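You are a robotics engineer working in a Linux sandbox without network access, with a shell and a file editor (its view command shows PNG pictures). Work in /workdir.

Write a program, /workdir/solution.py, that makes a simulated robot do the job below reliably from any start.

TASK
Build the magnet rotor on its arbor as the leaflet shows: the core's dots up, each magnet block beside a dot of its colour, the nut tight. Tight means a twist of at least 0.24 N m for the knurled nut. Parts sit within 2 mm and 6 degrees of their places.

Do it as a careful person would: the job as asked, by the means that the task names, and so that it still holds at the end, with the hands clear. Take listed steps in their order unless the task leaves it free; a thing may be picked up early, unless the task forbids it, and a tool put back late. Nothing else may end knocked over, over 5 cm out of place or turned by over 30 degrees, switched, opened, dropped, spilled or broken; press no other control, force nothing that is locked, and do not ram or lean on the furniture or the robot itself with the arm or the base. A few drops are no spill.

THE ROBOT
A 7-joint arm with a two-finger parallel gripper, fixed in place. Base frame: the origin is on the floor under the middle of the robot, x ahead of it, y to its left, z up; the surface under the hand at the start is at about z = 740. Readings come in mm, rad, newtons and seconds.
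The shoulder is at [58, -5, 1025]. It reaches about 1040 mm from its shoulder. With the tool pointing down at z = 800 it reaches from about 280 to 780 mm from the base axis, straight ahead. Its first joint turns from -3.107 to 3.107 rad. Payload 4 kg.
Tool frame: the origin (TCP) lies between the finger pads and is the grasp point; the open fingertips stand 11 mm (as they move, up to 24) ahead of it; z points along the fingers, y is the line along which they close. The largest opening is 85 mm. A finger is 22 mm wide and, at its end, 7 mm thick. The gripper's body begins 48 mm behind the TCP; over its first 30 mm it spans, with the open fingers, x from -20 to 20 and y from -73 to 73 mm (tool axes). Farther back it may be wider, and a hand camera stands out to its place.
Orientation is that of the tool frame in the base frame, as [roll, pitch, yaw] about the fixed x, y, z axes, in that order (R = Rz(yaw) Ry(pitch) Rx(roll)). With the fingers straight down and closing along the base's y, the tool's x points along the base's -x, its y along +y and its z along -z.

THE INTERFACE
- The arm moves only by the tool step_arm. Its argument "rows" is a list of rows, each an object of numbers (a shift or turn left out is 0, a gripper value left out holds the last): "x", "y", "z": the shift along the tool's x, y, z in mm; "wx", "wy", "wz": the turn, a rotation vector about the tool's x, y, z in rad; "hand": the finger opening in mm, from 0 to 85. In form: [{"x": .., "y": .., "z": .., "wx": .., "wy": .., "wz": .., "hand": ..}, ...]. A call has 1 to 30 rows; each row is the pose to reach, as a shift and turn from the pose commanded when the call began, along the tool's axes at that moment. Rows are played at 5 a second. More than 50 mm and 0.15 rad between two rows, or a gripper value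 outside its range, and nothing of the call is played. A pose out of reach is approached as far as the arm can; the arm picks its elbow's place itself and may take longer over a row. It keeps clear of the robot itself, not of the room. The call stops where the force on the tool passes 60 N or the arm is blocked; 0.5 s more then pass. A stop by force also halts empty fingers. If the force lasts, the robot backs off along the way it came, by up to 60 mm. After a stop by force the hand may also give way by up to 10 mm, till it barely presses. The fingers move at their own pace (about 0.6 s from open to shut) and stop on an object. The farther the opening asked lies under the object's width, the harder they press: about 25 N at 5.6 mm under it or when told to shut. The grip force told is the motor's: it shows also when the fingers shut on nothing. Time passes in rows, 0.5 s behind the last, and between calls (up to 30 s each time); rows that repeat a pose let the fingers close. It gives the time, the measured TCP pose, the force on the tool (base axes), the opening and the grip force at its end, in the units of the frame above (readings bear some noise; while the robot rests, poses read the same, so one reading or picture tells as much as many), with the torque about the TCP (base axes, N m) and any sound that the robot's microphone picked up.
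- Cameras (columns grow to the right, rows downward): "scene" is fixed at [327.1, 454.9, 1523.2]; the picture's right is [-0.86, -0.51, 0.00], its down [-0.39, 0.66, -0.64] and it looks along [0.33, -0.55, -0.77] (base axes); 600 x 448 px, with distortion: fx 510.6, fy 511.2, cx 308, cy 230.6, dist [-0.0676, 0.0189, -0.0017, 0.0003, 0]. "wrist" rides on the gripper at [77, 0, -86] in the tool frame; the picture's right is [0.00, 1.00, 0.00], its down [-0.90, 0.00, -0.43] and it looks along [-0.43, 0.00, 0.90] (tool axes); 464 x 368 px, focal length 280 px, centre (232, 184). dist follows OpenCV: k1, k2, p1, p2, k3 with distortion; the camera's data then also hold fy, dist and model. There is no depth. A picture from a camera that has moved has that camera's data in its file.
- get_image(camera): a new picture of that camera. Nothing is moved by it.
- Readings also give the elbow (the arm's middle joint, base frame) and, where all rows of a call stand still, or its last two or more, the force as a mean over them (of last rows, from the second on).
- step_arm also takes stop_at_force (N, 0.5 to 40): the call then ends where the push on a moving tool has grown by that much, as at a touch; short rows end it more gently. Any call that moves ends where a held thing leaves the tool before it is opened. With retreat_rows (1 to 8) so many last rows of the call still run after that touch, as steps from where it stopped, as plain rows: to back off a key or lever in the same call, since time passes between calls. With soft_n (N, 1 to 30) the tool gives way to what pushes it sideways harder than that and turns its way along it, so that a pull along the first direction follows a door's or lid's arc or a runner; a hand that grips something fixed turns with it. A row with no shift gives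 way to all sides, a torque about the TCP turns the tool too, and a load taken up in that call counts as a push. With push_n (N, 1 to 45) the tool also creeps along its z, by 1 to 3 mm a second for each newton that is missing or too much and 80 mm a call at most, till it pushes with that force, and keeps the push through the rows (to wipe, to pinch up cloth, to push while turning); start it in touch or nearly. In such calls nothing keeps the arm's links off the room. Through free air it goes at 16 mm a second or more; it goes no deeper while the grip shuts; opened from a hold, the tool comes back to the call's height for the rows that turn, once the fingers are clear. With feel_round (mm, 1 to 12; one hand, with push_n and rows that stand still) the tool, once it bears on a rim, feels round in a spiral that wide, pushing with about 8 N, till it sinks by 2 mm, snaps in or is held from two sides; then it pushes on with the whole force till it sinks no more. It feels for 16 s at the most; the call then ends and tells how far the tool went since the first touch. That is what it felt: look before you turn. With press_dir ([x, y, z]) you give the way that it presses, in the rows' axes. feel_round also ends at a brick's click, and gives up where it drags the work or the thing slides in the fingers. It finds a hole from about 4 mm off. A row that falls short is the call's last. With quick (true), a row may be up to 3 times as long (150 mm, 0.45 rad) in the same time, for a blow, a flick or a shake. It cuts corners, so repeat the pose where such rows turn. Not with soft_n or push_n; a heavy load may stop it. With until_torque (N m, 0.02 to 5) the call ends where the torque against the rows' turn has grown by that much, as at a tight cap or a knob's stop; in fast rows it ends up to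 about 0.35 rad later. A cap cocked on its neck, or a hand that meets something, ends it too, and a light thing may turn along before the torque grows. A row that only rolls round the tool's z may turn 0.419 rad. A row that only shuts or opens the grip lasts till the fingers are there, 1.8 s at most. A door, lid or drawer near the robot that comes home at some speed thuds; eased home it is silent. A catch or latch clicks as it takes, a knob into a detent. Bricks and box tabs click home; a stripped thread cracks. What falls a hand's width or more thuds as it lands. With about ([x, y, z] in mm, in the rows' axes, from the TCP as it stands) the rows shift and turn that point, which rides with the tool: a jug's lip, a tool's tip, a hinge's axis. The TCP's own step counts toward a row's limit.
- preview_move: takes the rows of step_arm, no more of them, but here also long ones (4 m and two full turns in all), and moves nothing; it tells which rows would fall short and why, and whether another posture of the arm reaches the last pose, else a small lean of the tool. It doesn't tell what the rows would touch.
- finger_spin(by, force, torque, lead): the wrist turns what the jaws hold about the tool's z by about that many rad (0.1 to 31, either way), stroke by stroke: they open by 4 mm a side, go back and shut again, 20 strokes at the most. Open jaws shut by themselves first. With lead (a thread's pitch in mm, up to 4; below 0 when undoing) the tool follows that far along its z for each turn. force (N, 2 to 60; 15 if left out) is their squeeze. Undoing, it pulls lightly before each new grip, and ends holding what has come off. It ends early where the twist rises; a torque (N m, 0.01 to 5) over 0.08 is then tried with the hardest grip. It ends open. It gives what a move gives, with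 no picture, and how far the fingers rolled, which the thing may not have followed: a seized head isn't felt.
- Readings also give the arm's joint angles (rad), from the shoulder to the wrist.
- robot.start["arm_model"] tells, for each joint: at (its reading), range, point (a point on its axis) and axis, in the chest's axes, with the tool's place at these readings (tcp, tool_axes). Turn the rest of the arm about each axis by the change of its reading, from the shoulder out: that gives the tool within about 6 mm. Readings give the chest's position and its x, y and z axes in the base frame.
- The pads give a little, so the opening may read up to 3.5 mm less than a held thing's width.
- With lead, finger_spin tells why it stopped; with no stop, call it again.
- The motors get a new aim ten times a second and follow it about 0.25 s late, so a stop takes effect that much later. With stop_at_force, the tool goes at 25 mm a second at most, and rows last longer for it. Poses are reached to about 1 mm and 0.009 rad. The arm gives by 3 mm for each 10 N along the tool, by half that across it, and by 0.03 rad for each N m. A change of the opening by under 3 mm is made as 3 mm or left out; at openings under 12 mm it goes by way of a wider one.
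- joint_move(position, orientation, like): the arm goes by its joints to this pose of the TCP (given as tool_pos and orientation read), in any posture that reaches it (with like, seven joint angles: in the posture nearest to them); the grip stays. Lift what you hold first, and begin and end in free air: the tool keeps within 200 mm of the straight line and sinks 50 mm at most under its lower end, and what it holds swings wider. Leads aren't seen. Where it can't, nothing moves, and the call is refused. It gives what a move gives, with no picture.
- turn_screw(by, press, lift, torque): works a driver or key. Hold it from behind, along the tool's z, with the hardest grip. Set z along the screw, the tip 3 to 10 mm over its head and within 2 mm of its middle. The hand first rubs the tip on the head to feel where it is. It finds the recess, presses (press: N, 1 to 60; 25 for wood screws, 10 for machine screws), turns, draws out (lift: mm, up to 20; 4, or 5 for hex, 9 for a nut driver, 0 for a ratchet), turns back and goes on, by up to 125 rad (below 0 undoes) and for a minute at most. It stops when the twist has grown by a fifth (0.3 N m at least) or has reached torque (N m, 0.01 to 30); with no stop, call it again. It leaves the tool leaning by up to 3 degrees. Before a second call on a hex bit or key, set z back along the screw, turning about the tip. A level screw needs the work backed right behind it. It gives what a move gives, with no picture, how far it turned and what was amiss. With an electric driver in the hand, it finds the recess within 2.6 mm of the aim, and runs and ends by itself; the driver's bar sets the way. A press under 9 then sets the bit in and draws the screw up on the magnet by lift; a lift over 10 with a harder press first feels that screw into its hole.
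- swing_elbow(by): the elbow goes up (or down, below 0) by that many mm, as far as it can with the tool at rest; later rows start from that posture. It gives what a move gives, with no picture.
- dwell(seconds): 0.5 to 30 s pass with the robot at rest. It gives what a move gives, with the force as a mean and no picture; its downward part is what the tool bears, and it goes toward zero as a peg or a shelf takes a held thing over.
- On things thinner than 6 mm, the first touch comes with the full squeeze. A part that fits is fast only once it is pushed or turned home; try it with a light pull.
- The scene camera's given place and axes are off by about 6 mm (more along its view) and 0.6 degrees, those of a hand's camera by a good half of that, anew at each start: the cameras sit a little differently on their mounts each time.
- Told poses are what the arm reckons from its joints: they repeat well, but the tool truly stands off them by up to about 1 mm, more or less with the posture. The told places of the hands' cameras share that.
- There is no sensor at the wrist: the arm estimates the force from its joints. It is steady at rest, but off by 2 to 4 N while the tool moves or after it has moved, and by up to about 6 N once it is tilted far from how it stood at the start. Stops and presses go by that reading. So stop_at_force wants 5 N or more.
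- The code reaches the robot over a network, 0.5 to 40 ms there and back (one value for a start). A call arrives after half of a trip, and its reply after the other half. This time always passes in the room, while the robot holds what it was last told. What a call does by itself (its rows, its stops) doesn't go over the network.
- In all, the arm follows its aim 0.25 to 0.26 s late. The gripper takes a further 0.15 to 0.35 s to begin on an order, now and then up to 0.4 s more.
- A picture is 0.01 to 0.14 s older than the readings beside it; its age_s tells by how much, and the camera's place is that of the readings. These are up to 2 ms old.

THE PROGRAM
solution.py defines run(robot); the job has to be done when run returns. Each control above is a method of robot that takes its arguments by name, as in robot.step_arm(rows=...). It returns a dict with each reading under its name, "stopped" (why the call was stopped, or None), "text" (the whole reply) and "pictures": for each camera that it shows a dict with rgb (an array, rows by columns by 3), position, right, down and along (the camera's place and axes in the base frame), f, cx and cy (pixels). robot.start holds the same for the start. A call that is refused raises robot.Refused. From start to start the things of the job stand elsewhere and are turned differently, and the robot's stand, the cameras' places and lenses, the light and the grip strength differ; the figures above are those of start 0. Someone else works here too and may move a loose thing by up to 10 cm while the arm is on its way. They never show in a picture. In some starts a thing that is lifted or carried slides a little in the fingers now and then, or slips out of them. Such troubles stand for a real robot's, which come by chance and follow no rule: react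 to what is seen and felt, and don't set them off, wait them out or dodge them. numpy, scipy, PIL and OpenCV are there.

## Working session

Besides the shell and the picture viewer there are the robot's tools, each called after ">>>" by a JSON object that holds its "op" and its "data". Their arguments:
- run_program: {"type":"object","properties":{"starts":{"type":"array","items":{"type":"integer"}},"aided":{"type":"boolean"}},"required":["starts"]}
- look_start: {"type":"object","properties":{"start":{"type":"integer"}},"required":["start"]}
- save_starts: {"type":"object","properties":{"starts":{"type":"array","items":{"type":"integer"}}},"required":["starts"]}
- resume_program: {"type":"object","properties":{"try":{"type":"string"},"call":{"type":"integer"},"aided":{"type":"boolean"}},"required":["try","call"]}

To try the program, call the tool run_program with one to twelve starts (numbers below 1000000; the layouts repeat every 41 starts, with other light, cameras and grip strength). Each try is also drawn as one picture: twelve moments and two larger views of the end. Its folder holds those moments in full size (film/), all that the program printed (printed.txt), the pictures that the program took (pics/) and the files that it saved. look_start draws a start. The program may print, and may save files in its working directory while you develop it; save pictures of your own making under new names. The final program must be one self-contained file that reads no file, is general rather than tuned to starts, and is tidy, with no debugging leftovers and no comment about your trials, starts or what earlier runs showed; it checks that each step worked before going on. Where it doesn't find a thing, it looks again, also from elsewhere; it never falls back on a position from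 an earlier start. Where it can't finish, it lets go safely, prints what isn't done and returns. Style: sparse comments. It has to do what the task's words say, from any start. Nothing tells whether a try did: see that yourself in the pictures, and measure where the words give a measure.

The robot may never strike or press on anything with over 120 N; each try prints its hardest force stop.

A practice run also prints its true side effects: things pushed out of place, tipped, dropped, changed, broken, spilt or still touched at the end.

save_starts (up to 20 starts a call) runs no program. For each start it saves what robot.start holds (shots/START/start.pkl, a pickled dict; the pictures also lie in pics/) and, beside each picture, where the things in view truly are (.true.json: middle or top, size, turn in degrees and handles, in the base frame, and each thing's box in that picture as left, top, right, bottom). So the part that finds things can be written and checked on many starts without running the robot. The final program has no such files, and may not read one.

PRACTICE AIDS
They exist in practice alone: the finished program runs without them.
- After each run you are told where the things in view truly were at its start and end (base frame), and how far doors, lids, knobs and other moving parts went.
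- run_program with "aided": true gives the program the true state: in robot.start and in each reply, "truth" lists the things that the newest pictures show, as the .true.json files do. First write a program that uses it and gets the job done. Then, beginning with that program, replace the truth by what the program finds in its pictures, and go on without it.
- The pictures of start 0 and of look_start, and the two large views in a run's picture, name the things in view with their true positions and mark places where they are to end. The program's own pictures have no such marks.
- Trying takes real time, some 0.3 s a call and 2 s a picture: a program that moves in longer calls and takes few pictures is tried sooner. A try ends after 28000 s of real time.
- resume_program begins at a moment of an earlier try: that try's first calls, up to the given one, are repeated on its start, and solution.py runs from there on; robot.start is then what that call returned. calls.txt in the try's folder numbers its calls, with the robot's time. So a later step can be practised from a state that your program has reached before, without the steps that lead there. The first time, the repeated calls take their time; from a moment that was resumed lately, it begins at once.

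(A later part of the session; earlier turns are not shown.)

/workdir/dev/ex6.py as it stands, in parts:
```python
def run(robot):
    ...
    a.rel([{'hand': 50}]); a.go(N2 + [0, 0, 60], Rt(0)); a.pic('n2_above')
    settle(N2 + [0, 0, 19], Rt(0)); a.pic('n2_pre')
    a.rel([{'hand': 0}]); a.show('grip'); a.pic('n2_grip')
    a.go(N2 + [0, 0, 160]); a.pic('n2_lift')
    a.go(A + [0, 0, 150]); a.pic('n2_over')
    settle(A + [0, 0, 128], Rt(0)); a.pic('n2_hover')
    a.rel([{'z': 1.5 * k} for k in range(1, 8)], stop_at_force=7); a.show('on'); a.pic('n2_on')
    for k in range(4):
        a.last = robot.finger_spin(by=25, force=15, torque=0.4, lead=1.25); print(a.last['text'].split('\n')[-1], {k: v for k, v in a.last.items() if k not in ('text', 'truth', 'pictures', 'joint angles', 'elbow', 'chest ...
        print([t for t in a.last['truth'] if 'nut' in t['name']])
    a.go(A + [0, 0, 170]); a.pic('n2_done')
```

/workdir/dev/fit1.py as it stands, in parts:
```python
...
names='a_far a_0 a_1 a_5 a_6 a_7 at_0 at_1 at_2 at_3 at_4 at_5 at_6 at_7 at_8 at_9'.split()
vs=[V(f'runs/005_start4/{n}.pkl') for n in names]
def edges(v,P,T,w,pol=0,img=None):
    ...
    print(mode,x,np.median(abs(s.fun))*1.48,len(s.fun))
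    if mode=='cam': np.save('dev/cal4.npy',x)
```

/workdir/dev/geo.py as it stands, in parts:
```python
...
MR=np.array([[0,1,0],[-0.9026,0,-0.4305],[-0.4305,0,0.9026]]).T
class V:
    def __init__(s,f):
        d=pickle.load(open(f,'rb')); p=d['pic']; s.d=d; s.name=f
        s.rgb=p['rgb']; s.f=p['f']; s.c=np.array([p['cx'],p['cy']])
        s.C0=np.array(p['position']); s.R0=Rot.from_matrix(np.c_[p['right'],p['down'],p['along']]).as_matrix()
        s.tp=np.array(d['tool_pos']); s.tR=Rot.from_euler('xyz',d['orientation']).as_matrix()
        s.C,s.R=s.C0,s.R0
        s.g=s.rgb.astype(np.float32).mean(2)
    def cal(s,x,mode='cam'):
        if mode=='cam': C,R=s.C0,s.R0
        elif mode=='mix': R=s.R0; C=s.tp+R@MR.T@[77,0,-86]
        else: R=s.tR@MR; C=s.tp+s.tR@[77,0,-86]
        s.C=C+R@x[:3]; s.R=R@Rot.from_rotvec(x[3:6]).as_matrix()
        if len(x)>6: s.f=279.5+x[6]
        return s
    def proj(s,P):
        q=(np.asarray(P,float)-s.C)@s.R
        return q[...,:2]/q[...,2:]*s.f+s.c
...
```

View /workdir/pics/a.png

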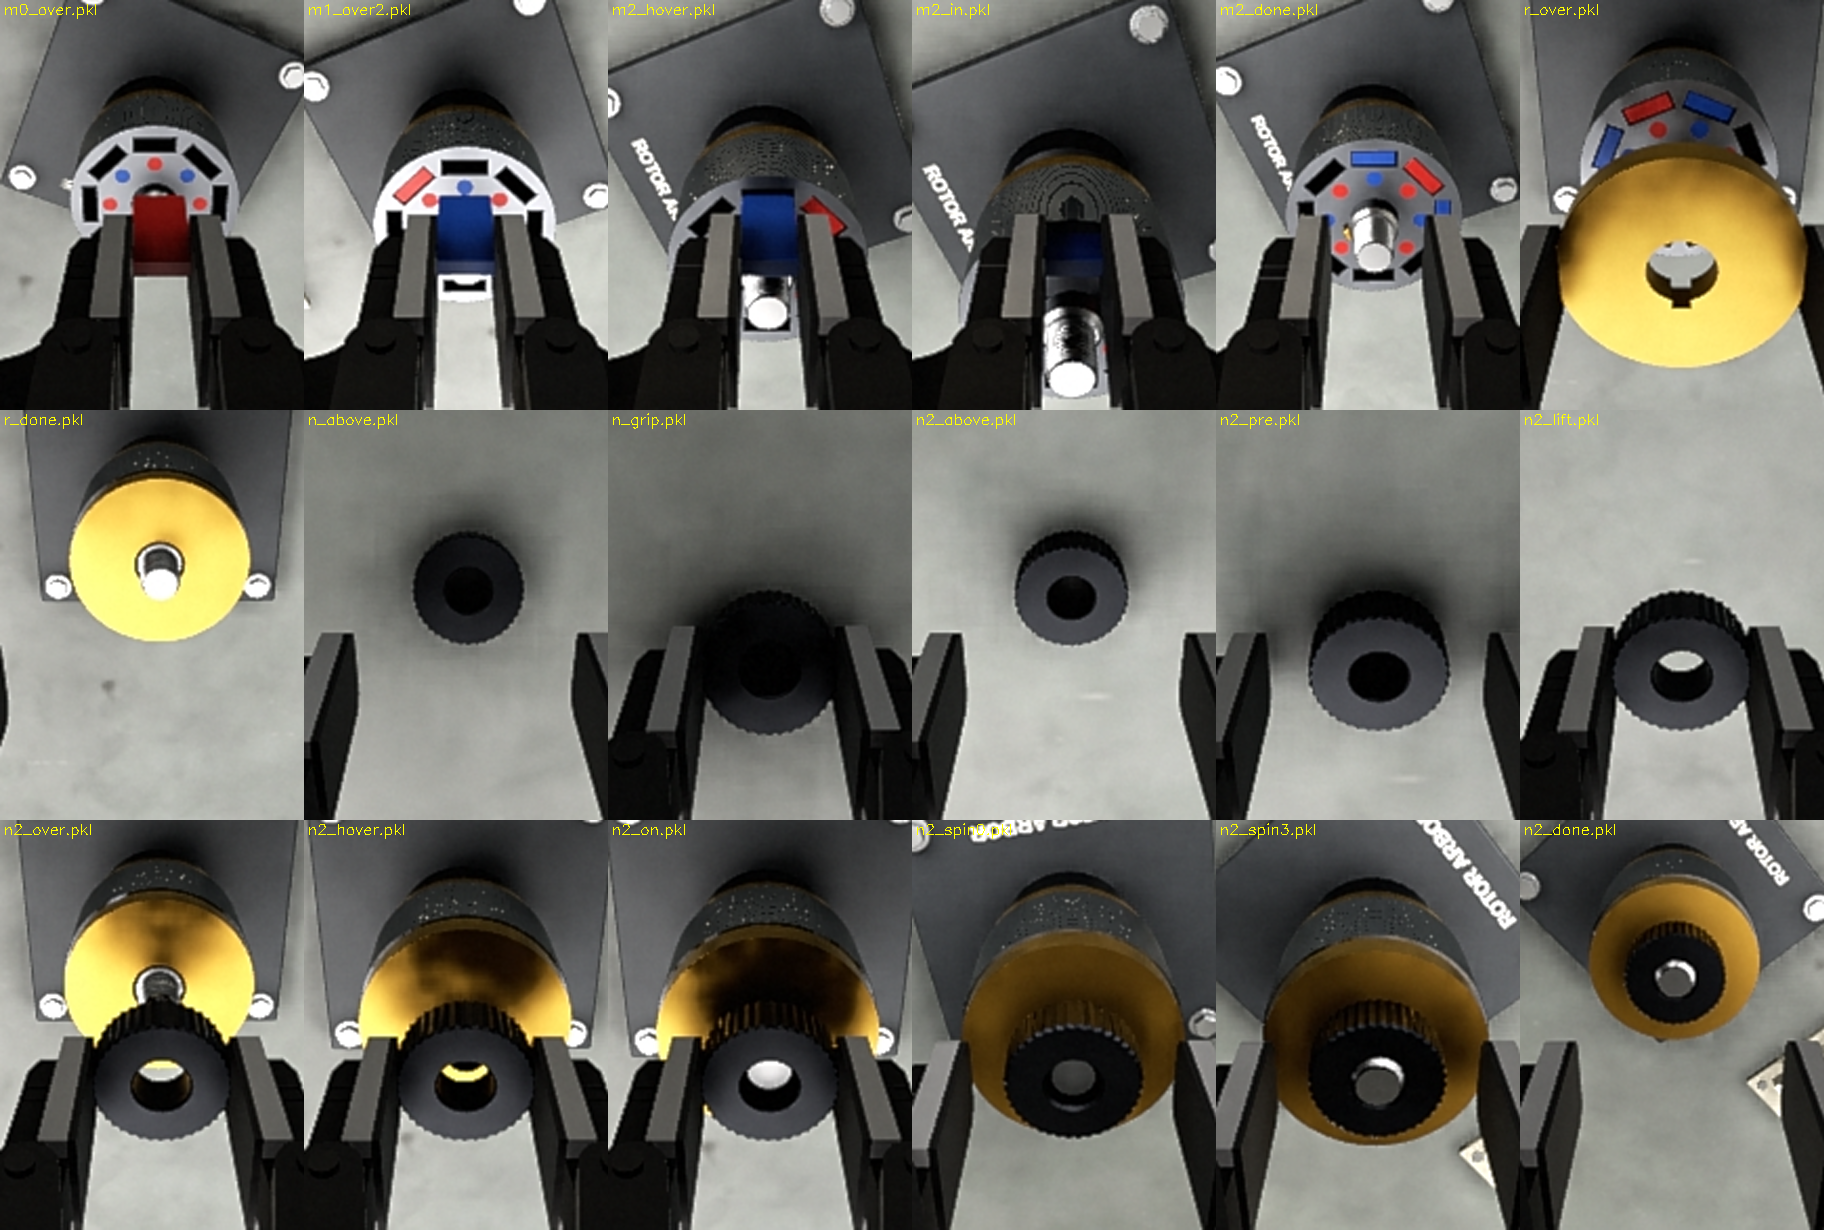

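```bash
cd /workdir; cat > dev/ov4.py <<'E'
import sys,json; sys.path.insert(0,'dev')
from geo import *
x=np.load('dev/cal4.npy')[:7]
ims=[]
for n in ('h85','h70','h55','h30','h14'):
    v=V(f'runs/005_start4/{n}.pkl').cal(x)
    tR=v.R0@MR.T; tp=v.C0-tR@[77,0,-86]
    S=8
    y,z=np.meshgrid(np.arange(-5,25,1/S),np.arange(30,-35,-1/S))
    g=v.d['gap']/2; col=[]
    for s in(1,-1):
        uv=v.proj(np.stack([0*y+11,s*(y+g),z],-1)@tR.T+tp).astype(np.float32)
        im=cv2.remap(np.ascontiguousarray(v.rgb[:,:,::-1]),uv[...,0],uv[...,1],cv2.INTER_CUBIC)
        im=(255*(im/255.)**0.6).astype(np.uint8)
        for zz in range(-30,30,5):
            yy=int((30-zz)*S); cv2.line(im,(0,yy),(30,yy),(0,255,0),1); cv2.putText(im,str(zz),(0,yy-2),0,.4,(0,0,255),1)
        for uu in range(0,21,5): cv2.line(im,(int((uu+5)*S),0),(int((uu+5)*S),30),(0,255,0),1)
        col.append(im)
    ims.append(np.vstack(col))
cv2.imwrite('pics/a.png',np.hstack(ims))
print({pickle.load(open(f'shots/{s}/start.pkl','rb'))['pictures']['scene'].get('model') for s in range(40)})
# leaflet face in its own frame
out=[]
for s in (11,22,37,38):
    p=pickle.load(open(f'shots/{s}/start.pkl','rb'))['pictures']['scene']
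    t=[t for t in json.load(open(f'shots/{s}/pics/000_scene.true.json'))['things'] if t['name']=='leaflet'][0]
    Rz=Rot.from_euler('z',t['yaw'],degrees=True).as_matrix()
    def pr(P):
        P=np.array(P,float)@Rz.T+[*t['centre'][:2],740]
        R=np.c_[p['right'],p['down'],p['along']]
        return cv2.projectPoints((P-p['position'])@R,np.zeros(3),np.zeros(3),np.array([[p['f'],0,p['cx']],[0,p['fy'],p['cy']],[0,0,1]]),p['dist'])[0][:,0]
    im=np.ascontiguousarray(p['rgb'][:,:,::-1])
    for L in ([[-210,-96,0],[210,-96,0],[210,45,265],[-210,45,265]],[[-210,-96,0],[210,-96,0],[210,96,0],[-210,96,0]]):
        cv2.polylines(im,[pr(L).round().astype(np.int32)],True,(0,255,0),1)
    out.append(im)
cv2.imwrite('pics/b.png',np.vstack([np.hstack(out[:2]),np.hstack(out[2:])]))
E
python3 dev/ov4.py
```

```text
{'radial'}
```

View /workdir/pics/a.png

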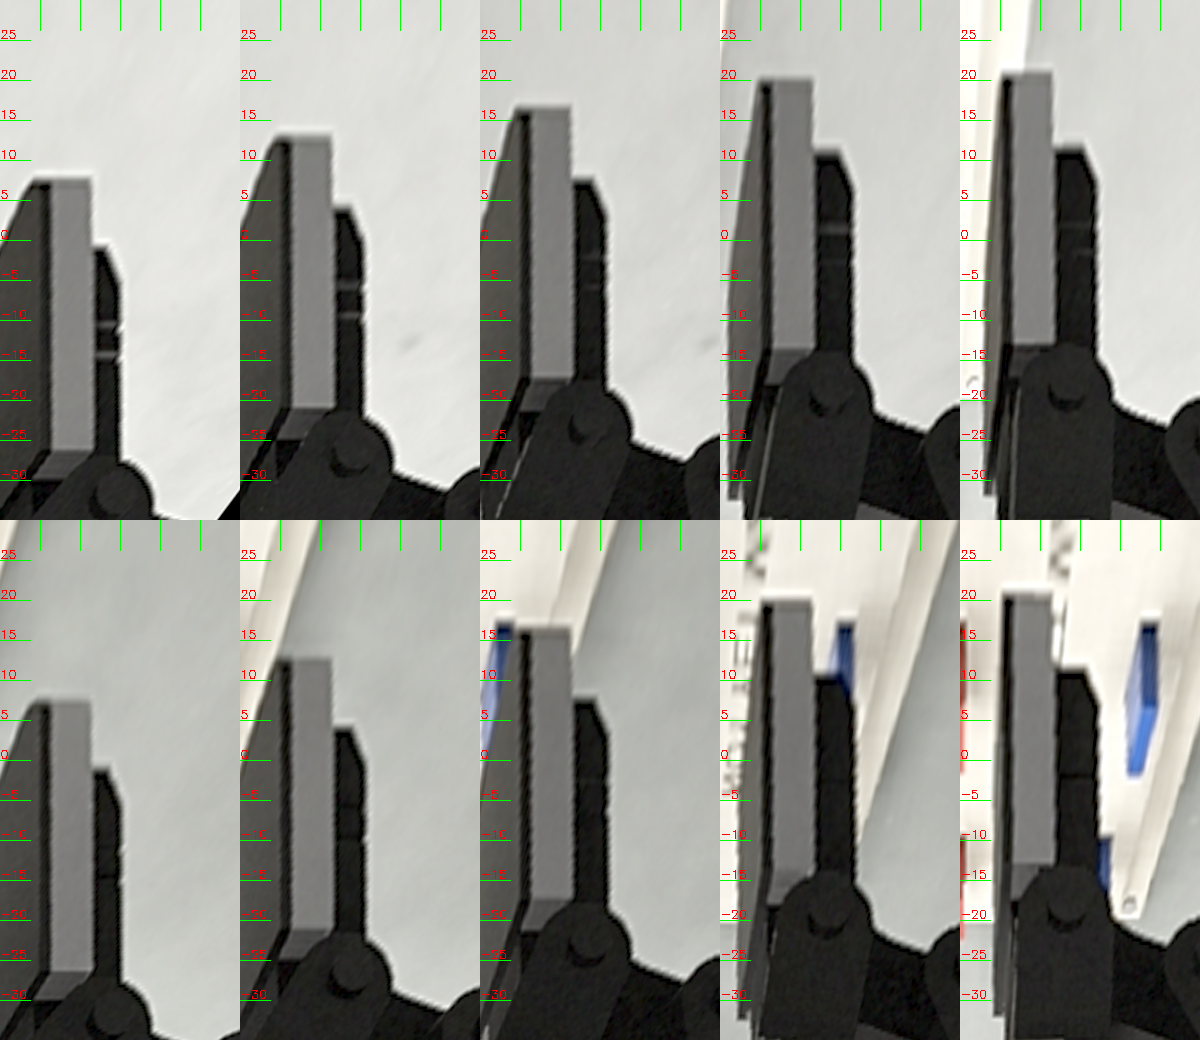

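View /workdir/pics/b.png

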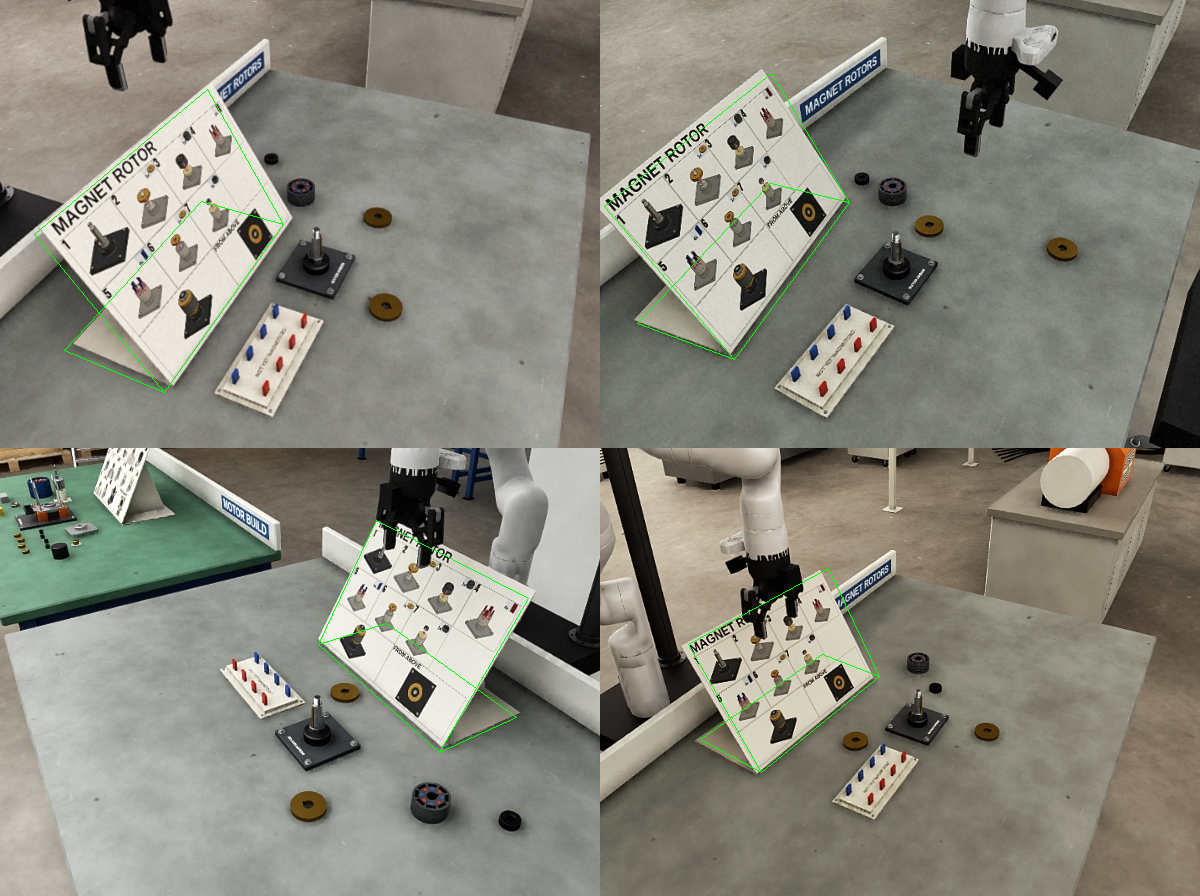

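```bash
mkdir -p /workdir/src; cd /workdir; cat > src/a_geometry.py <<'E'
"""Builds the magnet rotor: end ring, core, red blocks, blue blocks, end ring, nut."""
import itertools
from collections import namedtuple

import cv2
import numpy as np
from numpy.linalg import inv, norm
from scipy.ndimage import gaussian_filter1d
from scipy.spatial.transform import Rotation

# Lengths are in mm. A part's frame lies in its middle, z along its axis, x toward its keyway.
TABLE_GUESS = 740.0
RADIUS = {'ring': 28.0, 'core': 29.0, 'nut': 15.4}
HEIGHT = {'ring': 8.0, 'core': 30.0, 'nut': 12.0, 'red': 30.0, 'blue': 30.0}
BLOCK = np.array([2.5, 7.0, 15.0])
COLOURS = ('red', 'blue')
SLOT_RADIUS, DOT_RADIUS = 22.2, 15.4
SLOT_ANGLES = np.pi / 8 + np.pi / 4 * np.arange(8)
# Heights on the arbor, above the table.
PLATE_TOP, SHOULDER, KEY_TOP, STUD_TOP = 10.0, 40.0, 82.0, 100.0
CORE_TOP = SHOULDER + HEIGHT['ring'] + HEIGHT['core']
TRAY_FLOOR, TRAY_TOP = 4.0, 14.0
# The leaflet faces its own +x; its origin is the middle of its front edge.
LEAFLET = np.array([[x, y, z] for x, z in ((0, 0), (-143, 265), (-193, 0)) for y in (-210, 210)], float)
NUT_PITCH, NUT_TORQUE = 1.0, 0.45

X, Y, Z = np.eye(3)


class Trouble(Exception):
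    """A step did not work."""


def rotation(vector):
    return cv2.Rodrigues(np.asarray(vector, float))[0]


def rotation_vector(matrix):
    return Rotation.from_matrix(matrix[:3, :3]).as_rotvec()


def pose(position=(0, 0, 0), turn=(0, 0, 0)):
    result = np.eye(4)
    result[:3, :3] = turn if np.ndim(turn) == 2 else rotation(turn)
    result[:3, 3] = position
    return result


def upright(position, yaw=0.0):
    return pose(position, Z * yaw)


def shifted(frame, shift):
    return pose(frame[:3, 3] + shift, frame[:3, :3])


def nudged(frame, step, axes=np.eye(3)):
    """The frame shifted by step[:3] and turned about its origin by step[3:6], both along axes."""
    return pose(frame[:3, 3] + axes @ step[:3], rotation(axes @ step[3:6]) @ frame[:3, :3])


def apply(frame, points):
    return np.asarray(points, float) @ np.swapaxes(frame[..., :3, :3], -1, -2) + (
        frame[:3, 3] if frame.ndim == 2 else frame[..., None, :3, 3])


def heading(vector):
    return float(np.arctan2(vector[1], vector[0]))


def yaw_of(frame):
    return heading(frame[:3, 0])


def tilt_of(frame):
    return float(np.arccos(np.clip(frame[2, 2], -1, 1)))


def apart(a, b):
    """The level distance between two frames."""
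    return float(norm(a[:2, 3] - b[:2, 3]))


def wrap(angle):
    return (angle + np.pi) % (2 * np.pi) - np.pi


def unit(vectors):
    return vectors / np.maximum(norm(vectors, axis=-1, keepdims=True), 1e-9)


def spokes(angles):
    angles = np.asarray(angles, float)
    return np.stack([np.cos(angles), np.sin(angles), np.zeros_like(angles)], -1)


def around(count):
    return np.arange(count) * 2 * np.pi / count


def cylinder(radius, bottom, top):
    return np.concatenate([radius * spokes(around(16)) + Z * z for z in (bottom, top)])


def corners(*spans):
    return np.array(list(itertools.product(*spans)), float)


def hull_of(kind):
    if kind in COLOURS:
        return corners(*[(-h, h) for h in BLOCK])
    return cylinder(RADIUS[kind], -HEIGHT[kind] / 2, HEIGHT[kind] / 2)


def slot_colour(slot):
    return COLOURS[slot % 2]


def fingertip(gap):
    """How far the fingertips stand ahead of the TCP at this opening."""
    return float(np.interp(gap, [14, 30, 42, 55, 70, 85], [24.2, 23.4, 22.1, 19.9, 16.3, 10.8]))
E
cat > src/b_vision.py <<'E'


# ---------------------------------------------------------------- pictures

GREY = np.array([1, 1, 1]) / 3
BRASS = np.array([1, 0.15, -0.95])
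TINT = {'red': np.array([1, -0.5, -0.5]), 'blue': np.array([-0.8, -0.2, 1])}
ANY = np.zeros(3)


def sample(image, uv):
    flat = np.clip(uv, -1e4, 1e4).reshape(-1, 2).astype(np.float32)
    count = len(flat)
    flat = np.concatenate([flat, np.zeros((-count % 1024, 2), np.float32)]).reshape(-1, 1024, 2)
    values = cv2.remap(image, flat, None, cv2.INTER_LINEAR, borderMode=cv2.BORDER_REPLICATE)
    return values.reshape((-1,) + image.shape[2:])[:count].reshape(uv.shape[:-1] + image.shape[2:])


class View:
    """A white-balanced pinhole picture with its camera's pose and a mask of what is covered."""

    def __init__(self, picture):
        rgb = np.asarray(picture['rgb'], np.float32)
        self.f, self.centre = picture['f'], np.array([picture['cx'], picture['cy']], float)
        if picture.get('dist') is not None:
            lens, ideal = [np.array([[self.f, 0, self.centre[0]], [0, fy, self.centre[1]], [0, 0, 1]])
                           for fy in (picture.get('fy', self.f), self.f)]
            maps = cv2.initUndistortRectifyMap(lens, np.asarray(picture['dist'], float), None, ideal,
                                               rgb.shape[1::-1], cv2.CV_32FC1)
            rgb = cv2.remap(rgb, *maps, cv2.INTER_LINEAR, borderMode=cv2.BORDER_REPLICATE)
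        some = rgb[::4, ::4].reshape(-1, 3)
        plain = some[(some.min(1) > 60) & (some.max(1) < 250) & (np.ptp(some, axis=1) < 0.3 * some.max(1))]
        cast = np.median(plain / plain.mean(1, keepdims=True), 0) if len(plain) > 200 else np.ones(3)
        self.rgb = (rgb / cast).astype(np.float32)
        axes = np.column_stack([picture['right'], picture['down'], picture['along']])
        self.pose = pose(picture['position'], Rotation.from_matrix(axes).as_matrix())
        self.open = np.zeros(rgb.shape[:2], np.float32)
        self.open[3:-3, 3:-3] = 1
        self.frame = self.open.copy()
        self.tool = None

    def pixels(self, points):
        """Where points given in the camera's frame appear."""
        return points[..., :2] / np.maximum(points[..., 2:], 1.0) * self.f + self.centre

    def project(self, points):
        return self.pixels(apply(inv(self.pose), points))

    def at_height(self, uv, z):
        ray = self.pose[:3, :3] @ np.append((uv - self.centre) / self.f, 1)
        return self.pose[:3, 3] + ray * (z - self.pose[2, 3]) / min(ray[2], -1e-3)

    def shape(self, points):
        """The mask of the convex body with these corners."""
        uv = np.clip(self.project(points), -5000, 5000).round().astype(np.int32)
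        return cv2.fillConvexPoly(np.zeros(self.open.shape, np.uint8), cv2.convexHull(uv), 1)

    def cover(self, points, margin=2):
        self.open = self.open * (1 - cv2.dilate(self.shape(points), np.ones((2 * margin + 1,) * 2, np.uint8)))

    def sees(self, points):
        return sample(self.open, self.project(points)) > 0.99

    def from_above(self, centre, half, step):
        """The picture as it falls on the level plane through centre: colours, mask and points."""
        span = np.arange(-half, half + step / 2, step)
        points = centre + np.stack([*np.meshgrid(span, span), np.zeros((len(span),) * 2)], -1)
        uv = self.project(points)
        return sample(self.rgb, uv), (sample(self.open, uv) > 0.99).astype(np.float32), points


# ---------------------------------------------------------------- outlines of the parts

# Points on edges, the edges' directions, the side on which a colour channel is higher, that channel.
Outline = namedtuple('Outline', 'points along rising channel')


def outline(points, along, rising, channel, keep=True):
    fields = [np.broadcast_to(np.asarray(field, float), np.shape(points))
              for field in (points, along, rising, channel)]
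    keep = np.broadcast_to(keep, len(points))
    return Outline(*[field[keep] for field in fields])


def joined(outlines):
    return Outline(*map(np.concatenate, zip(*outlines)))


def placed(frame, edge):
    turn = frame[:3, :3].T
    return Outline(apply(frame, edge.points), edge.along @ turn, edge.rising @ turn, edge.channel)


def circle(centre, radius, angles, outward, channel, keep=True):
    radial = spokes(angles)
    return outline(centre + radius * radial, np.cross(Z, radial), outward * radial, channel, keep)


def line(start, end, count, rising, channel):
    return outline(np.linspace(start, end, count), unit(np.subtract(end, start)), rising, channel)


def rectangle(half_x, half_y, counts, inset, outward, channel):
    sides = []
    for s in (1, -1):
        sides += [line([s * half_x, inset - half_y, 0], [s * half_x, half_y - inset, 0], counts[1],
                       outward * s * X, channel),
                  line([inset - half_x, s * half_y, 0], [half_x - inset, s * half_y, 0], counts[0],
                       outward * s * Y, channel)]
    return joined(sides)


def wall_shown(eye, radius, height, angles):
    """The apparent height of a cylinder's wall at these angles, as an angle; below 0 where it faces away."""
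    sight = eye - radius * spokes(angles)
    return height * np.sum(sight * spokes(angles), 1) / np.sum(sight ** 2, 1)


def keyway(top, channel):
    return joined([line([8.2, s * 2.1, top], [9.4, s * 2.1, top], 4, s * Y, channel) for s in (1, -1)]
                  + [line([10.1, -1.2, top], [10.1, 1.2, top], 4, X, channel)])


def plain_ring_outline(eye):
    angles, radius = around(48), RADIUS['ring']
    wall = wall_shown(eye, radius, 8, angles)
    return joined([circle(4 * Z, radius, angles, -1, BRASS, (wall < 0.002) | (wall > 0.008)),
                   circle(-4 * Z, radius, angles, -1, BRASS, wall > 0.008),
                   circle(4 * Z, 7.65, np.linspace(0.5, 2 * np.pi - 0.5, 22), 1, BRASS)])


def ring_outline(eye):
    return joined([plain_ring_outline(eye), keyway(4, BRASS)])


def core_face(eye, filled=()):
    angles = around(40)
    parts = [circle(15 * Z, RADIUS['core'], angles, -1, GREY, wall_shown(eye, 29, 30, angles) > 0.02)]
    for slot, angle in enumerate(SLOT_ANGLES):
        parts.append(circle(15 * Z + DOT_RADIUS * spokes(angle), 2.5, around(8), -1, TINT[slot_colour(slot)]))
        if slot not in filled:
            parts.append(placed(upright(15 * Z + SLOT_RADIUS * spokes(angle), angle),
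                                rectangle(2.62, 7.12, (3, 6), 1.1, 1, GREY)))
    return joined(parts)


def core_outline(eye):
    return joined([core_face(eye), keyway(15, GREY),
                   circle(15 * Z, 7.95, np.linspace(0.5, 2 * np.pi - 0.5, 18), 1, GREY)])


def nut_outline(eye):
    angles, radius = around(40), RADIUS['nut']
    wall, bore = wall_shown(eye, radius, 12, angles), wall_shown(eye, 6.6, 12, angles)
    return joined([circle(6 * Z, radius, angles, 1, GREY, wall < 0),
                   circle(-6 * Z, radius, angles, 1, GREY, wall > 0),
                   circle(6 * Z, radius - 0.3, angles, -1, GREY, wall > 0.02),
                   circle(6 * Z, 6.6, angles[::2], 1, GREY, bore[::2] < 0),
                   circle(6 * Z, 6.6, angles[::2], 1, ANY, bore[::2] > 0)])


def block_outline(eye, colour, lowest=-BLOCK[2]):
    """A block's silhouette and its top's near edges, as far as they lie above the height lowest."""
    rounding, parts = 0.4, []
    for axis in range(3):
        along, first, second = np.roll(np.eye(3), -axis, 0)
        for s, t in itertools.product((1, -1), repeat=2):
            faces = np.array([s * first, t * second])
            middle = faces.sum(0) * (BLOCK - rounding)
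            shown = faces @ (eye - middle) > 0
            half = BLOCK[axis] - 1.3
            points = middle + np.linspace(-half, half, int(half) + 2)[:, None] * along
            outward = unit(np.cross(along, eye - middle))
            outward *= np.sign(outward @ faces.sum(0))
            if shown.sum() == 1:
                parts.append(outline(points + rounding * outward, along, -outward, TINT[colour]))
            elif shown.all() and (faces @ unit(eye - middle)).min() > 0.2:
                parts.append(outline(points + rounding * unit(faces.sum(0)), along, outward, ANY))
    edge = joined(parts)
    return outline(*edge, edge.points[:, 2] > lowest - 0.5)


def plate_outline(eye):
    """The arbor's base plate and its four washers; the origin is on the table."""
    parts = []
    for angle in around(4):
        side = upright((0, 0, 0), angle)
        seen_from = apply(inv(side), eye)
        if seen_from[0] < 52:
            parts.append(placed(side, line([54.75, -46, PLATE_TOP], [54.75, 46, PLATE_TOP], 14, X, GREY)))
        washer = np.array([45.85, 45.85, PLATE_TOP + 1.5])
        across = np.abs(spokes(around(20)) @ unit(seen_from - washer)) < 0.3
        parts.append(placed(side, circle(washer, 5.95, around(20), -1, GREY, across)))
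    return joined(parts)


def pad_outline(gap):
    """The light strips on the sides of the wide open finger pads, in the tool's frame."""
    parts = []
    for s in (1, -1):
        inner, outer = s * (gap / 2 + 1.3), s * (gap / 2 + 6.6)
        parts += [line([11, inner, -24], [11, inner, 5], 14, s * Y, GREY),
                  line([11, outer, -23], [11, outer, -4], 10, -s * Y, GREY),
                  line([11, inner + 1.2 * s, -26.3], [11, outer - 1.2 * s, -26.3], 6, Z, GREY),
                  line([11, inner + s, 7.5], [11, outer - s, 7.5], 6, Z, ANY)]
    return joined(parts)


def leaflet_outline(eye):
    a, b, c, d = LEAFLET[:4]
    return joined([line(p + 0.06 * (q - p), q + 0.06 * (p - q), 12, unit(inward), GREY)
                   for p, q, inward in ((a, b, c - a), (c, d, a - c), (a, c, Y), (b, d, -Y))])


def outline_for(kind):
    if kind in COLOURS:
        return lambda eye: block_outline(eye, kind)
    return {'ring': ring_outline, 'core': core_outline, 'nut': nut_outline}[kind]


# ---------------------------------------------------------------- fitting outlines to pictures

def edge_pixels(view, frame, edge):
    """Pixels and rising normals of an outline; frame (one or many) is its pose in the camera's frame."""
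    uv = view.pixels(apply(frame, edge.points))
    along = unit(view.pixels(apply(frame, edge.points + 0.2 * edge.along)) - uv)
    normal = np.stack([along[..., 1], -along[..., 0]], -1)
    side = np.sum(normal * (view.pixels(apply(frame, edge.points + 0.2 * edge.rising)) - uv), -1, keepdims=True)
    return uv, np.where(side < 0, -normal, normal)


def rise(change, channel):
    return np.where(channel.any(-1), np.sum(change * channel, -1), norm(change, axis=-1) * 0.58)


def edge_scores(view, frames, edge, width=1.2, full=20.0, held=False):
    """For each pose, how well the picture shows the outline there, from -1 to 1."""
    uv, normal = edge_pixels(view, inv(view.pose) @ np.asarray(frames), edge)
    image = cv2.GaussianBlur(view.rgb, (0, 0), max(0.3, width / 2))
    step = rise(sample(image, uv + width * normal) - sample(image, uv - width * normal), edge.channel)
    seen = sample(view.frame if held else view.open, uv) > 0.99
    return np.sum(np.tanh(step / full) * seen, -1) / np.maximum(seen.sum(-1), 0.6 * len(edge.points))


def best_pose(view, frames, make_outline, **options):
    frames = np.asarray(frames)
    edge = make_outline(apply(inv(frames[len(frames) // 2]), view.pose[:3, 3]))
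    scores = edge_scores(view, frames, edge, **options)
    return frames[scores.argmax()], scores.max()


def find_edges(view, frame, edge, reach, held):
    """Searches across an outline for the picture's edges: their pixels, normals and weights."""
    uv, normal = edge_pixels(view, frame, edge)
    steps = np.arange(-reach - 1.5, reach + 1.6, 0.5)
    along = normal[:, None, ::-1] * [1, -1]
    track = uv[:, None] + steps[:, None] * normal[:, None]
    profile = sum(sample(view.rgb, track + side * along) for side in (-0.6, 0, 0.6)) / 3
    slope = rise(2 * gaussian_filter1d(profile, 1.1, axis=1, order=1), edge.channel[:, None])
    middle, before, after = slope[:, 1:-1], slope[:, :-2], slope[:, 2:]
    peaks = (middle >= before) & (middle > after) & (np.abs(steps[1:-1]) <= reach + 0.5)
    merit = np.where(peaks, middle, 0) * np.exp(-0.5 * (steps[1:-1] / reach) ** 2)
    row, k = np.arange(len(uv)), merit.argmax(1)
    a, b, c = before[row, k], middle[row, k], after[row, k]
    offset = steps[k + 1] + 0.25 * (a - c) / np.minimum(a - 2 * b + c, -1e-6)
    weight = np.clip((b - 1.5) / 8, 0, 1) * peaks[row, k]
    seen = sample(view.frame if held else view.open, uv) > 0.99
    return (uv + np.clip(offset, -reach - 1, reach + 1)[:, None] * normal)[seen], normal[seen], weight[seen], seen


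def adjust(sightings, spread, reaches, start=None):
    """Finds the numbers x, about 0 within spread, that lay the outlines best on the pictures.

    sightings(x) lists (view, pose in the camera's frame, outline maker, held). Returns x and,
    for each sighting, the share of its outline that the picture confirms.
    """
    spread = np.append(spread, 0.2)
    x = np.zeros(len(spread)) if start is None else np.append(start, 0)
    for reach in reaches:
        marks = []
        for view, frame, make_outline, held in sightings(x[:-1]):
            edge = make_outline(inv(frame)[:3, 3])
            uv, normal, weight, seen = find_edges(view, frame, edge, reach, held)
            marks.append((edge.points[seen], uv, normal, weight))

        def misses(values):
            # The last number is how far blur moves every edge toward its dark side.
            return np.concatenate([np.sum((view.pixels(apply(frame, points)) - uv) * normal, 1) - values[-1]
                                   for (view, frame, _, _), (points, uv, normal, _)
                                   in zip(sightings(values[:-1]), marks)])

        weights = np.concatenate([mark[3] for mark in marks])
        miss = misses(x)
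        slopes = np.column_stack([(misses(x + step) - miss) * 100 for step in np.diag(spread / 100)])
        change = np.zeros(len(x))
        for tolerance in np.array([1, 0.5, 0.3, 0.2, 0.2]) * reach:
            trust = weights / (1 + ((miss + slopes @ change) / tolerance) ** 2) / 0.4 ** 2
            change = np.linalg.solve(slopes.T @ (trust[:, None] * slopes) + np.eye(len(x)),
                                     -slopes.T @ (trust * miss) - x / spread)
        x = x + change * spread
    good = np.split((np.abs(misses(x)) < 0.7) & (weights > 0.1), np.cumsum([len(mark[3]) for mark in marks])[:-1])
    return x[:-1], [share.sum() / max(len(share), 16) for share in good]


def fit(view, frame, make_outline, spread, reaches=(4, 2.5, 1.5, 1.5), axes=np.eye(3), held=False, start=None):
    """Refines one pose; gives it and the confirmed share of its outline."""
    to_camera = inv(view.pose)
    if start is not None:
        start = np.r_[axes.T @ (start[:3, 3] - frame[:3, 3]), axes.T @ rotation_vector(start @ inv(frame))]
    step, shares = adjust(lambda x: [(view, to_camera @ nudged(frame, x, axes), make_outline, held)],
                          np.maximum(spread, 1e-4), reaches, start)
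    return nudged(frame, step, axes), shares[0]


def poses_near(frame, xs=(0,), ys=(0,), zs=(0,), yaws=(0,)):
    turned = np.array([nudged(frame, np.r_[0, 0, 0, 0, 0, yaw]) for yaw in yaws])
    shifts = corners(xs, ys, zs)
    frames = np.repeat(turned[None], len(shifts), 0)
    frames[..., :3, 3] += shifts[:, None]
    return frames.reshape(-1, 4, 4)


def both_ways(limit, step):
    count = int(round(limit / step))
    return np.arange(-count, count + 1) * step
E
cat > src/c_search.py <<'E'


# ---------------------------------------------------------------- finding things

Sighting = namedtuple('Sighting', 'kind pose score')


def band(step, inner, outer, size=None):
    span = both_ways(size or outer, step)
    x, y = np.meshgrid(span, span)
    return ((np.hypot(x, y) >= inner) & (np.hypot(x, y) <= outer)).astype(np.float32), np.arctan2(y, x)


def band_mean(image, valid, step, inner, outer):
    """The mean of image in a ring round each pixel, and the share of that ring that is in view."""
    kernel = band(step, inner, outer)[0]
    seen = cv2.filter2D(valid, -1, kernel / kernel.sum())
    return cv2.filter2D(image * valid, -1, kernel / kernel.sum()) / np.maximum(seen, 0.05), seen


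def peaks_of(score, least, distance, most=6):
    score = np.nan_to_num(score).astype(np.float32)
    found = []
    while len(found) < most and score.max() > least:
        row, column = np.unravel_index(score.argmax(), score.shape)
        found.append((row, column, float(score[row, column])))
        cv2.circle(score, (int(column), int(row)), int(distance), -1, -1)
    return found


def share_of(rgb, channel):
    return (rgb @ channel / (rgb.max(-1) + 12)).astype(np.float32)


def log_grey(rgb):
    return np.log(rgb.mean(-1) + 10).astype(np.float32)


def ring_map(rgb, valid, step):
    red, green, blue = np.moveaxis(rgb, -1, 0)
    brass = np.clip((np.minimum(red, 1.6 * green) - blue) / (red + 12) / 0.35, 0, 1)
    inside, seen = band_mean(brass, valid, step, 11, 25)
    return (inside - band_mean(brass, valid, step, 32, 40)[0]
            - 0.25 * band_mean(brass, valid, step, 0, 5)[0]) * (seen > 0.55), None


def core_map(rgb, valid, step):
    """The strength and turn of the pattern of alternating red and blue dots."""
    tint = share_of(rgb, np.array([1, 0, -1]))
    tint = (tint - band_mean(tint, valid, step, 0, 20)[0]) * valid
    kernel, angle = band(step, 12, 19)
    kernel /= kernel.sum()
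    wave = sum(part * cv2.filter2D(tint, -1, (kernel * f(4 * angle)).astype(np.float32))
               for part, f in ((1, np.cos), (1j, np.sin)))
    power = np.sqrt(np.maximum(cv2.filter2D(tint ** 2, -1, kernel), 0))
    return 2 * np.abs(wave) / (power + 0.02), np.angle(wave) / 4 - SLOT_ANGLES[0]


def dark_map(rgb, valid, step, inside, outside):
    grey = log_grey(rgb)
    dark, seen = band_mean(grey, valid, step, *inside)
    light, seen_around = band_mean(grey, valid, step, *outside)
    uneven = np.sqrt(np.maximum(band_mean(grey ** 2, valid, step, *outside)[0] - light ** 2, 0))
    coloured = band_mean((np.ptp(rgb, axis=-1) / (rgb.max(-1) + 30)).astype(np.float32), valid, step, *inside)[0]
    return (np.minimum(light - dark, 1.6) - uneven - 2 * np.maximum(coloured - 0.15, 0)) * (
        (seen > 0.7) & (seen_around > 0.4))


def nut_map(rgb, valid, step):
    return dark_map(rgb, valid, step, (0, 14), (23, 30)), None


def spot_parts(view, kind, centre, half=450.0, step=1.5):
    """Places where a ring, core or nut seems to stand at the level of centre."""
    finder, least, level = {'ring': (ring_map, 0.45, 7), 'core': (core_map, 0.7, 30), 'nut': (nut_map, 0.45, 7)}[kind]
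    rgb, valid, points = view.from_above(centre + Z * level, half, step)
    score, turn = finder(rgb, valid, step)
    return [Sighting(kind, upright(points[row, column] + Z * (HEIGHT[kind] / 2 - level),
                                   0 if turn is None else turn[row, column]), value)
            for row, column, value in peaks_of(score, least, 40 / step)]


def colour_mask(view, colour):
    red, green, blue = np.moveaxis(view.rgb, -1, 0)
    if colour == 'red':
        return (red - np.maximum(green, blue) > 0.33 * red + 6) & (green - blue < 0.25 * (red - blue))
    return blue - np.maximum(red, 0.9 * green) > 0.25 * blue + 6


def spot_blocks(view, colour, z):
    """Patches of this colour that have about a block's size, as places at height z."""
    mask = (colour_mask(view, colour) * view.open).astype(np.uint8)
    _, _, stats, middles = cv2.connectedComponentsWithStats(mask)
    found = []
    for area, uv in zip(stats[1:, cv2.CC_STAT_AREA], middles[1:]):
        point = view.at_height(uv, z)
        size = area * (norm(point - view.pose[:3, 3]) / view.f) ** 2
        if area >= 6 and 45 < size < 1100 and norm(point[:2]) < 1100:
            found.append(Sighting(colour, upright(point), size))
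    return found


def spot_plates(view, table):
    """Likely poses of the arbor's plate, up to quarter turns, the best first."""
    step = 4.0
    rgb, valid, points = view.from_above(np.array([0, 0, table + PLATE_TOP]), 1000, step)
    score = dark_map(rgb, valid, step, (0, 52), (80, 96)) * (np.abs(norm(points[..., :2], axis=-1) - 600) < 330)
    found = []
    for row, column, _ in peaks_of(score, 0.05, 70 / step, 8):
        frame = upright(points[row, column] - Z * PLATE_TOP)
        scale = view.f / norm(view.pose[:3, 3] - frame[:3, 3])
        frame, _ = best_pose(view, poses_near(frame, both_ways(24, 3), both_ways(24, 3), yaws=both_ways(0.78, 0.078)),
                             plate_outline, width=max(1.5, 3 * scale), full=40)
        frame, _ = fit(view, frame, plate_outline, [5, 5, 5, 0, 0, 0.1], (2 + 4 * scale, 3, 2, 1.5))
        found.append(Sighting('plate', frame, best_pose(view, [frame], plate_outline, width=1.5, full=30)[1]))
    return sorted((s for s in found if s.score > 0.55), key=lambda s: -s.score)


def spot_leaflet(view, centre):
    """The pose of the leaflet near centre and how well its white face shows there."""
    light = cv2.morphologyEx(np.log(view.rgb.min(-1) + 10), cv2.MORPH_CLOSE, np.ones((9, 9), np.uint8))
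    light = cv2.GaussianBlur(light, (0, 0), 2)
    edge = leaflet_outline(None)
    points = np.stack([edge.points[::2] + side * 16 * edge.rising[::2] for side in (1, -1)])

    def best_of(frames):
        frames = frames[np.sum(frames[:, :3, :3] @ [0.88, 0, 0.47] * (view.pose[:3, 3] - frames[:, :3, 3]), 1) > 0]
        inside, outside = [view.pixels(apply(inv(view.pose) @ frames, side)) for side in points]
        seen = sample(view.frame, inside) * sample(view.frame, outside)
        score = np.mean(seen * np.tanh((sample(light, inside) - sample(light, outside)) / 0.2), 1)
        return frames[score.argmax()], score.max()

    coarse = [best_of(poses_near(upright(centre), both_ways(500, 20), both_ways(500, 20), yaws=yaws))
              for yaws in around(48).reshape(6, 8).T]
    frame, score = max((best_of(poses_near(frame, both_ways(20, 5), both_ways(20, 5), yaws=both_ways(0.1, 0.02)))
                        for frame, _ in coarse), key=lambda found: found[1])
    return fit(view, frame, leaflet_outline, [15, 15, 4, 0, 0, 0.05], (6, 4, 3, 2))[0], score


def key_direction(views, plate):
    """The quarter turn of the plate toward which the brass key and the label face."""
    votes = []
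    for angle in around(4):
        side = plate @ upright((0, 0, 0), angle)
        key = apply(side, np.linspace([9.3, 0, SHOULDER + 10], [9.3, 0, KEY_TOP - 2], 20))
        label = apply(side, corners(np.linspace(38, 46, 5), np.linspace(-26, 26, 40), [PLATE_TOP]))
        brass, white = [0.0], [0.0]
        for view in views:
            if apply(inv(side), view.pose[:3, 3])[0] > -20:
                brass.append(np.mean(share_of(sample(view.rgb, view.project(key)), TINT['blue']) * -view.sees(key).astype(float)))
                if view.sees(label).all():
                    white.append(np.std(log_grey(sample(view.rgb, view.project(label)))))
        votes.append(max(brass) + max(white))
    return plate @ upright((0, 0, 0), around(4)[int(np.argmax(votes))])


def turn_to_keyway(view, kind, frame, held=False):
    """The part's pose turned so that x points to the keyway."""
    turns, channel = (around(240), BRASS) if kind == 'ring' else (around(4), GREY)
    frames = np.array([frame @ upright((0, 0, 0), turn) for turn in turns])
    top = HEIGHT[kind] / 2
    notch, solid = corners((8.3, 9.0), (-1.2, 0, 1.2), [top]), corners((8.3, 9.0), (-3.6, 3.6), [top])
    notch, solid = [(sample(view.rgb, view.pixels(apply(inv(view.pose) @ frames, points))) @ channel).mean(1)
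                    for points in (notch, solid)]
    scores = edge_scores(view, frames, keyway(top, channel), 1.0, 60, held) + (solid - notch) / (solid.mean() + 10)
    return frames[scores.argmax()]


def measure_part(view, kind, guess):
    """The exact pose of a ring, core or nut that stands about at guess, or None."""
    shape = {'ring': plain_ring_outline, 'core': core_face, 'nut': nut_outline}[kind]
    frame, _ = best_pose(view, poses_near(guess, both_ways(5, 1), both_ways(5, 1)), shape, width=2)
    frame, share = fit(view, frame, shape, [3, 3, 0.5, 0.003, 0.003, 0.1 * (kind == 'core')])
    if kind != 'nut':
        frame, share = fit(view, turn_to_keyway(view, kind, frame), outline_for(kind),
                           [1, 1, 0.5, 0.003, 0.003, 0.05], (2, 1.5, 1.5))
    return frame if share > 0.55 else None
E
cat > dev/lib.py <<'E'
import glob,pickle,json,sys,time
src=''.join(open(f).read() for f in sorted(glob.glob('/workdir/src/*.py')))
exec(compile(src,'sol','exec'))
np.set_printoptions(suppress=True,precision=2,linewidth=170)
def shot(s,cam='scene'):
    d=pickle.load(open(f'/workdir/shots/{s}/start.pkl','rb'))
    return View(d['pictures'][cam]),json.load(open(f'/workdir/shots/{s}/pics/000_{cam}.true.json'))['things'],d
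E
cat > dev/t_scene.py <<'E'
from lib import *
ims=[]; res={}
for s in range(40):
    v,T,d=shot(s); t0=time.time()
    m=[t for t in T if t['name']=='magnet block']; yaw=np.radians(m[0]['yaw'])
    A=np.mean([t['centre'] for t in m],0)+rotation(Z*yaw)@[10,-199.5,0]; A[2]=740
    P=spot_plates(v,740); t1=time.time()
    L,sc=spot_leaflet(v,P[0].pose[:3,3]); t2=time.time()
    off=A-P[0].pose[:3,3]
    Ls=shifted(L,off); res[s]=(A,yaw,Ls)
    v.cover(apply(L,LEAFLET),4); v.cover(apply(P[0].pose,np.r_[corners((-58,58),(-58,58),(0,10))]));v.cover(apply(P[0].pose,cylinder(24,0,100)))
    o=[]
    for kind,name in (('ring','end ring'),('core','rotor core'),('nut','knurled nut')):
        tr=np.array([t['centre'] for t in T if t['name']==name])
        f=spot_parts(v,kind,P[0].pose[:3,3],600)
        o.append(kind+':'+','.join(f"{x.score:.2f}"+('' if norm(tr-x.pose[:3,3]-off,axis=1).min()<15 else 'X') for x in f))
    print(s,[round(p.score,2) for p in P],off.round(0),'leaf',round(sc,2),apply(inv(upright(A,yaw)),Ls[:3,3]).round(0),round(np.degrees(wrap(yaw_of(L)-yaw-np.pi))),*o,f'{t1-t0:.1f} {t2-t1:.1f} {time.time()-t2:.1f}')
    im=np.ascontiguousarray(v.rgb[:,:,::-1].clip(0,255).astype(np.uint8))
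    cv2.polylines(im,[v.project(apply(L,LEAFLET[[0,1,3,2]])).round().astype(np.int32)],True,(0,0,255),2)
    ims.append(cv2.resize(im,(230,172),interpolation=cv2.INTER_AREA))
cv2.imwrite('/workdir/pics/a.png',np.vstack([np.hstack(ims[k:k+8]) for k in range(0,40,8)]))
pickle.dump(res,open('/workdir/dev/layouts.pkl','wb'))
E
cd dev; python3 t_scene.py
```

```text
0 [np.float64(0.7)] [-18.  -6.   2.] leaf 0.97 [219. -45.   4.] -9 ring:0.73,0.70 core:1.32,0.78X,0.75X,0.74X,0.74X,0.74X nut:1.51,1.18X 0.8 0.3 0.7
1 [np.float64(0.74)] [-1.  6. -3.] leaf 0.93 [209.  66.  10.] 2 ring:0.80,0.71 core:1.28,0.77X,0.76X,0.75X,0.73X,0.73X nut:1.52,0.53X,0.50X 0.8 0.3 0.8
2 [np.float64(0.68)] [  2. -14.   3.] leaf 0.95 [246.  33.  -2.] 0 ring:0.56,0.52 core:1.29,0.95X,0.75X,0.75X,0.73X,0.71X nut: 0.7 0.3 0.7
3 [np.float64(0.75)] [ 3. -2. -4.] leaf 0.98 [223. -13.   6.] -6 ring:0.82,0.75 core:1.30,0.73X,0.73X,0.73X,0.71X,0.71X nut:1.53 0.8 0.3 0.7
4 [np.float64(0.76)] [ 9. -9. -0.] leaf 0.95 [226.  77.   5.] -3 ring:0.71,0.69 core:1.31,0.79X,0.79X,0.78X,0.76X,0.76X nut:1.44,0.75X,0.46X 0.7 0.3 0.6
5 [np.float64(0.69)] [-4. 12. -3.] leaf 0.95 [212. -40.   5.] 9 ring:0.83,0.75 core:1.33,0.76X,0.74X,0.74X,0.74X,0.72X nut:1.54,0.61X,0.46X 0.8 0.4 0.8
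6 [np.float64(0.75)] [-10.  32.  -3.] leaf 0.98 [216. -55.  16.] -3 ring:0.65,0.60 core:0.99,0.77X,0.76X,0.76X,0.75X,0.75X nut:1.34 0.9 0.3 0.6
7 [np.float64(0.71)] [ 6.  7. -4.] leaf 0.98 [197. -27.   9.] -2 ring:0.76,0.73 core:1.30,0.76X,0.75X,0.73X,0.71X,0.70X nut:1.54,0.56X 0.9 0.3 0.7
8 [np.float64(0.62), np.float64(0.57)] [ 3. -4.  3.] leaf 0.93 [157. 126.   4.] 3 ring:0.75,0.73 core:1.27,0.84X,0.84X,0.81X,0.79X,0.79X nut:1.55,0.90X,0.89X,0.69X,0.54X,0.53X 0.8 0.3 0.6
9 [np.float64(0.73)] [ 0.  6. -2.] leaf 0.97 [194. -11.   9.] 8 ring:0.75,0.73 core:1.33,0.83X,0.78X,0.77X,0.75X,0.75X nut:1.52,0.67X,0.52X 0.8 0.3 0.7
10 [np.float64(0.69)] [  5. -17.  -1.] leaf 0.93 [198.  65.  11.] -3 ring:0.80,0.57 core:1.29,0.76X,0.75X,0.75X,0.75X,0.72X nut:1.50 0.8 0.3 0.6
11 [np.float64(0.78)] [-11. -14.  -3.] leaf 0.99 [ 95. 111.  15.] 0 ring:0.80,0.69 core:1.27,0.80X,0.80X,0.80X,0.79X,0.77X nut:1.43 0.7 0.3 0.7Traceback (most recent call last):
  File "/workdir/dev/t_scene.py", line 8, in <module>
    L,sc=spot_leaflet(v,P[0].pose[:3,3]); t2=time.time()
                        ~^^^
IndexError: list index out of range
```

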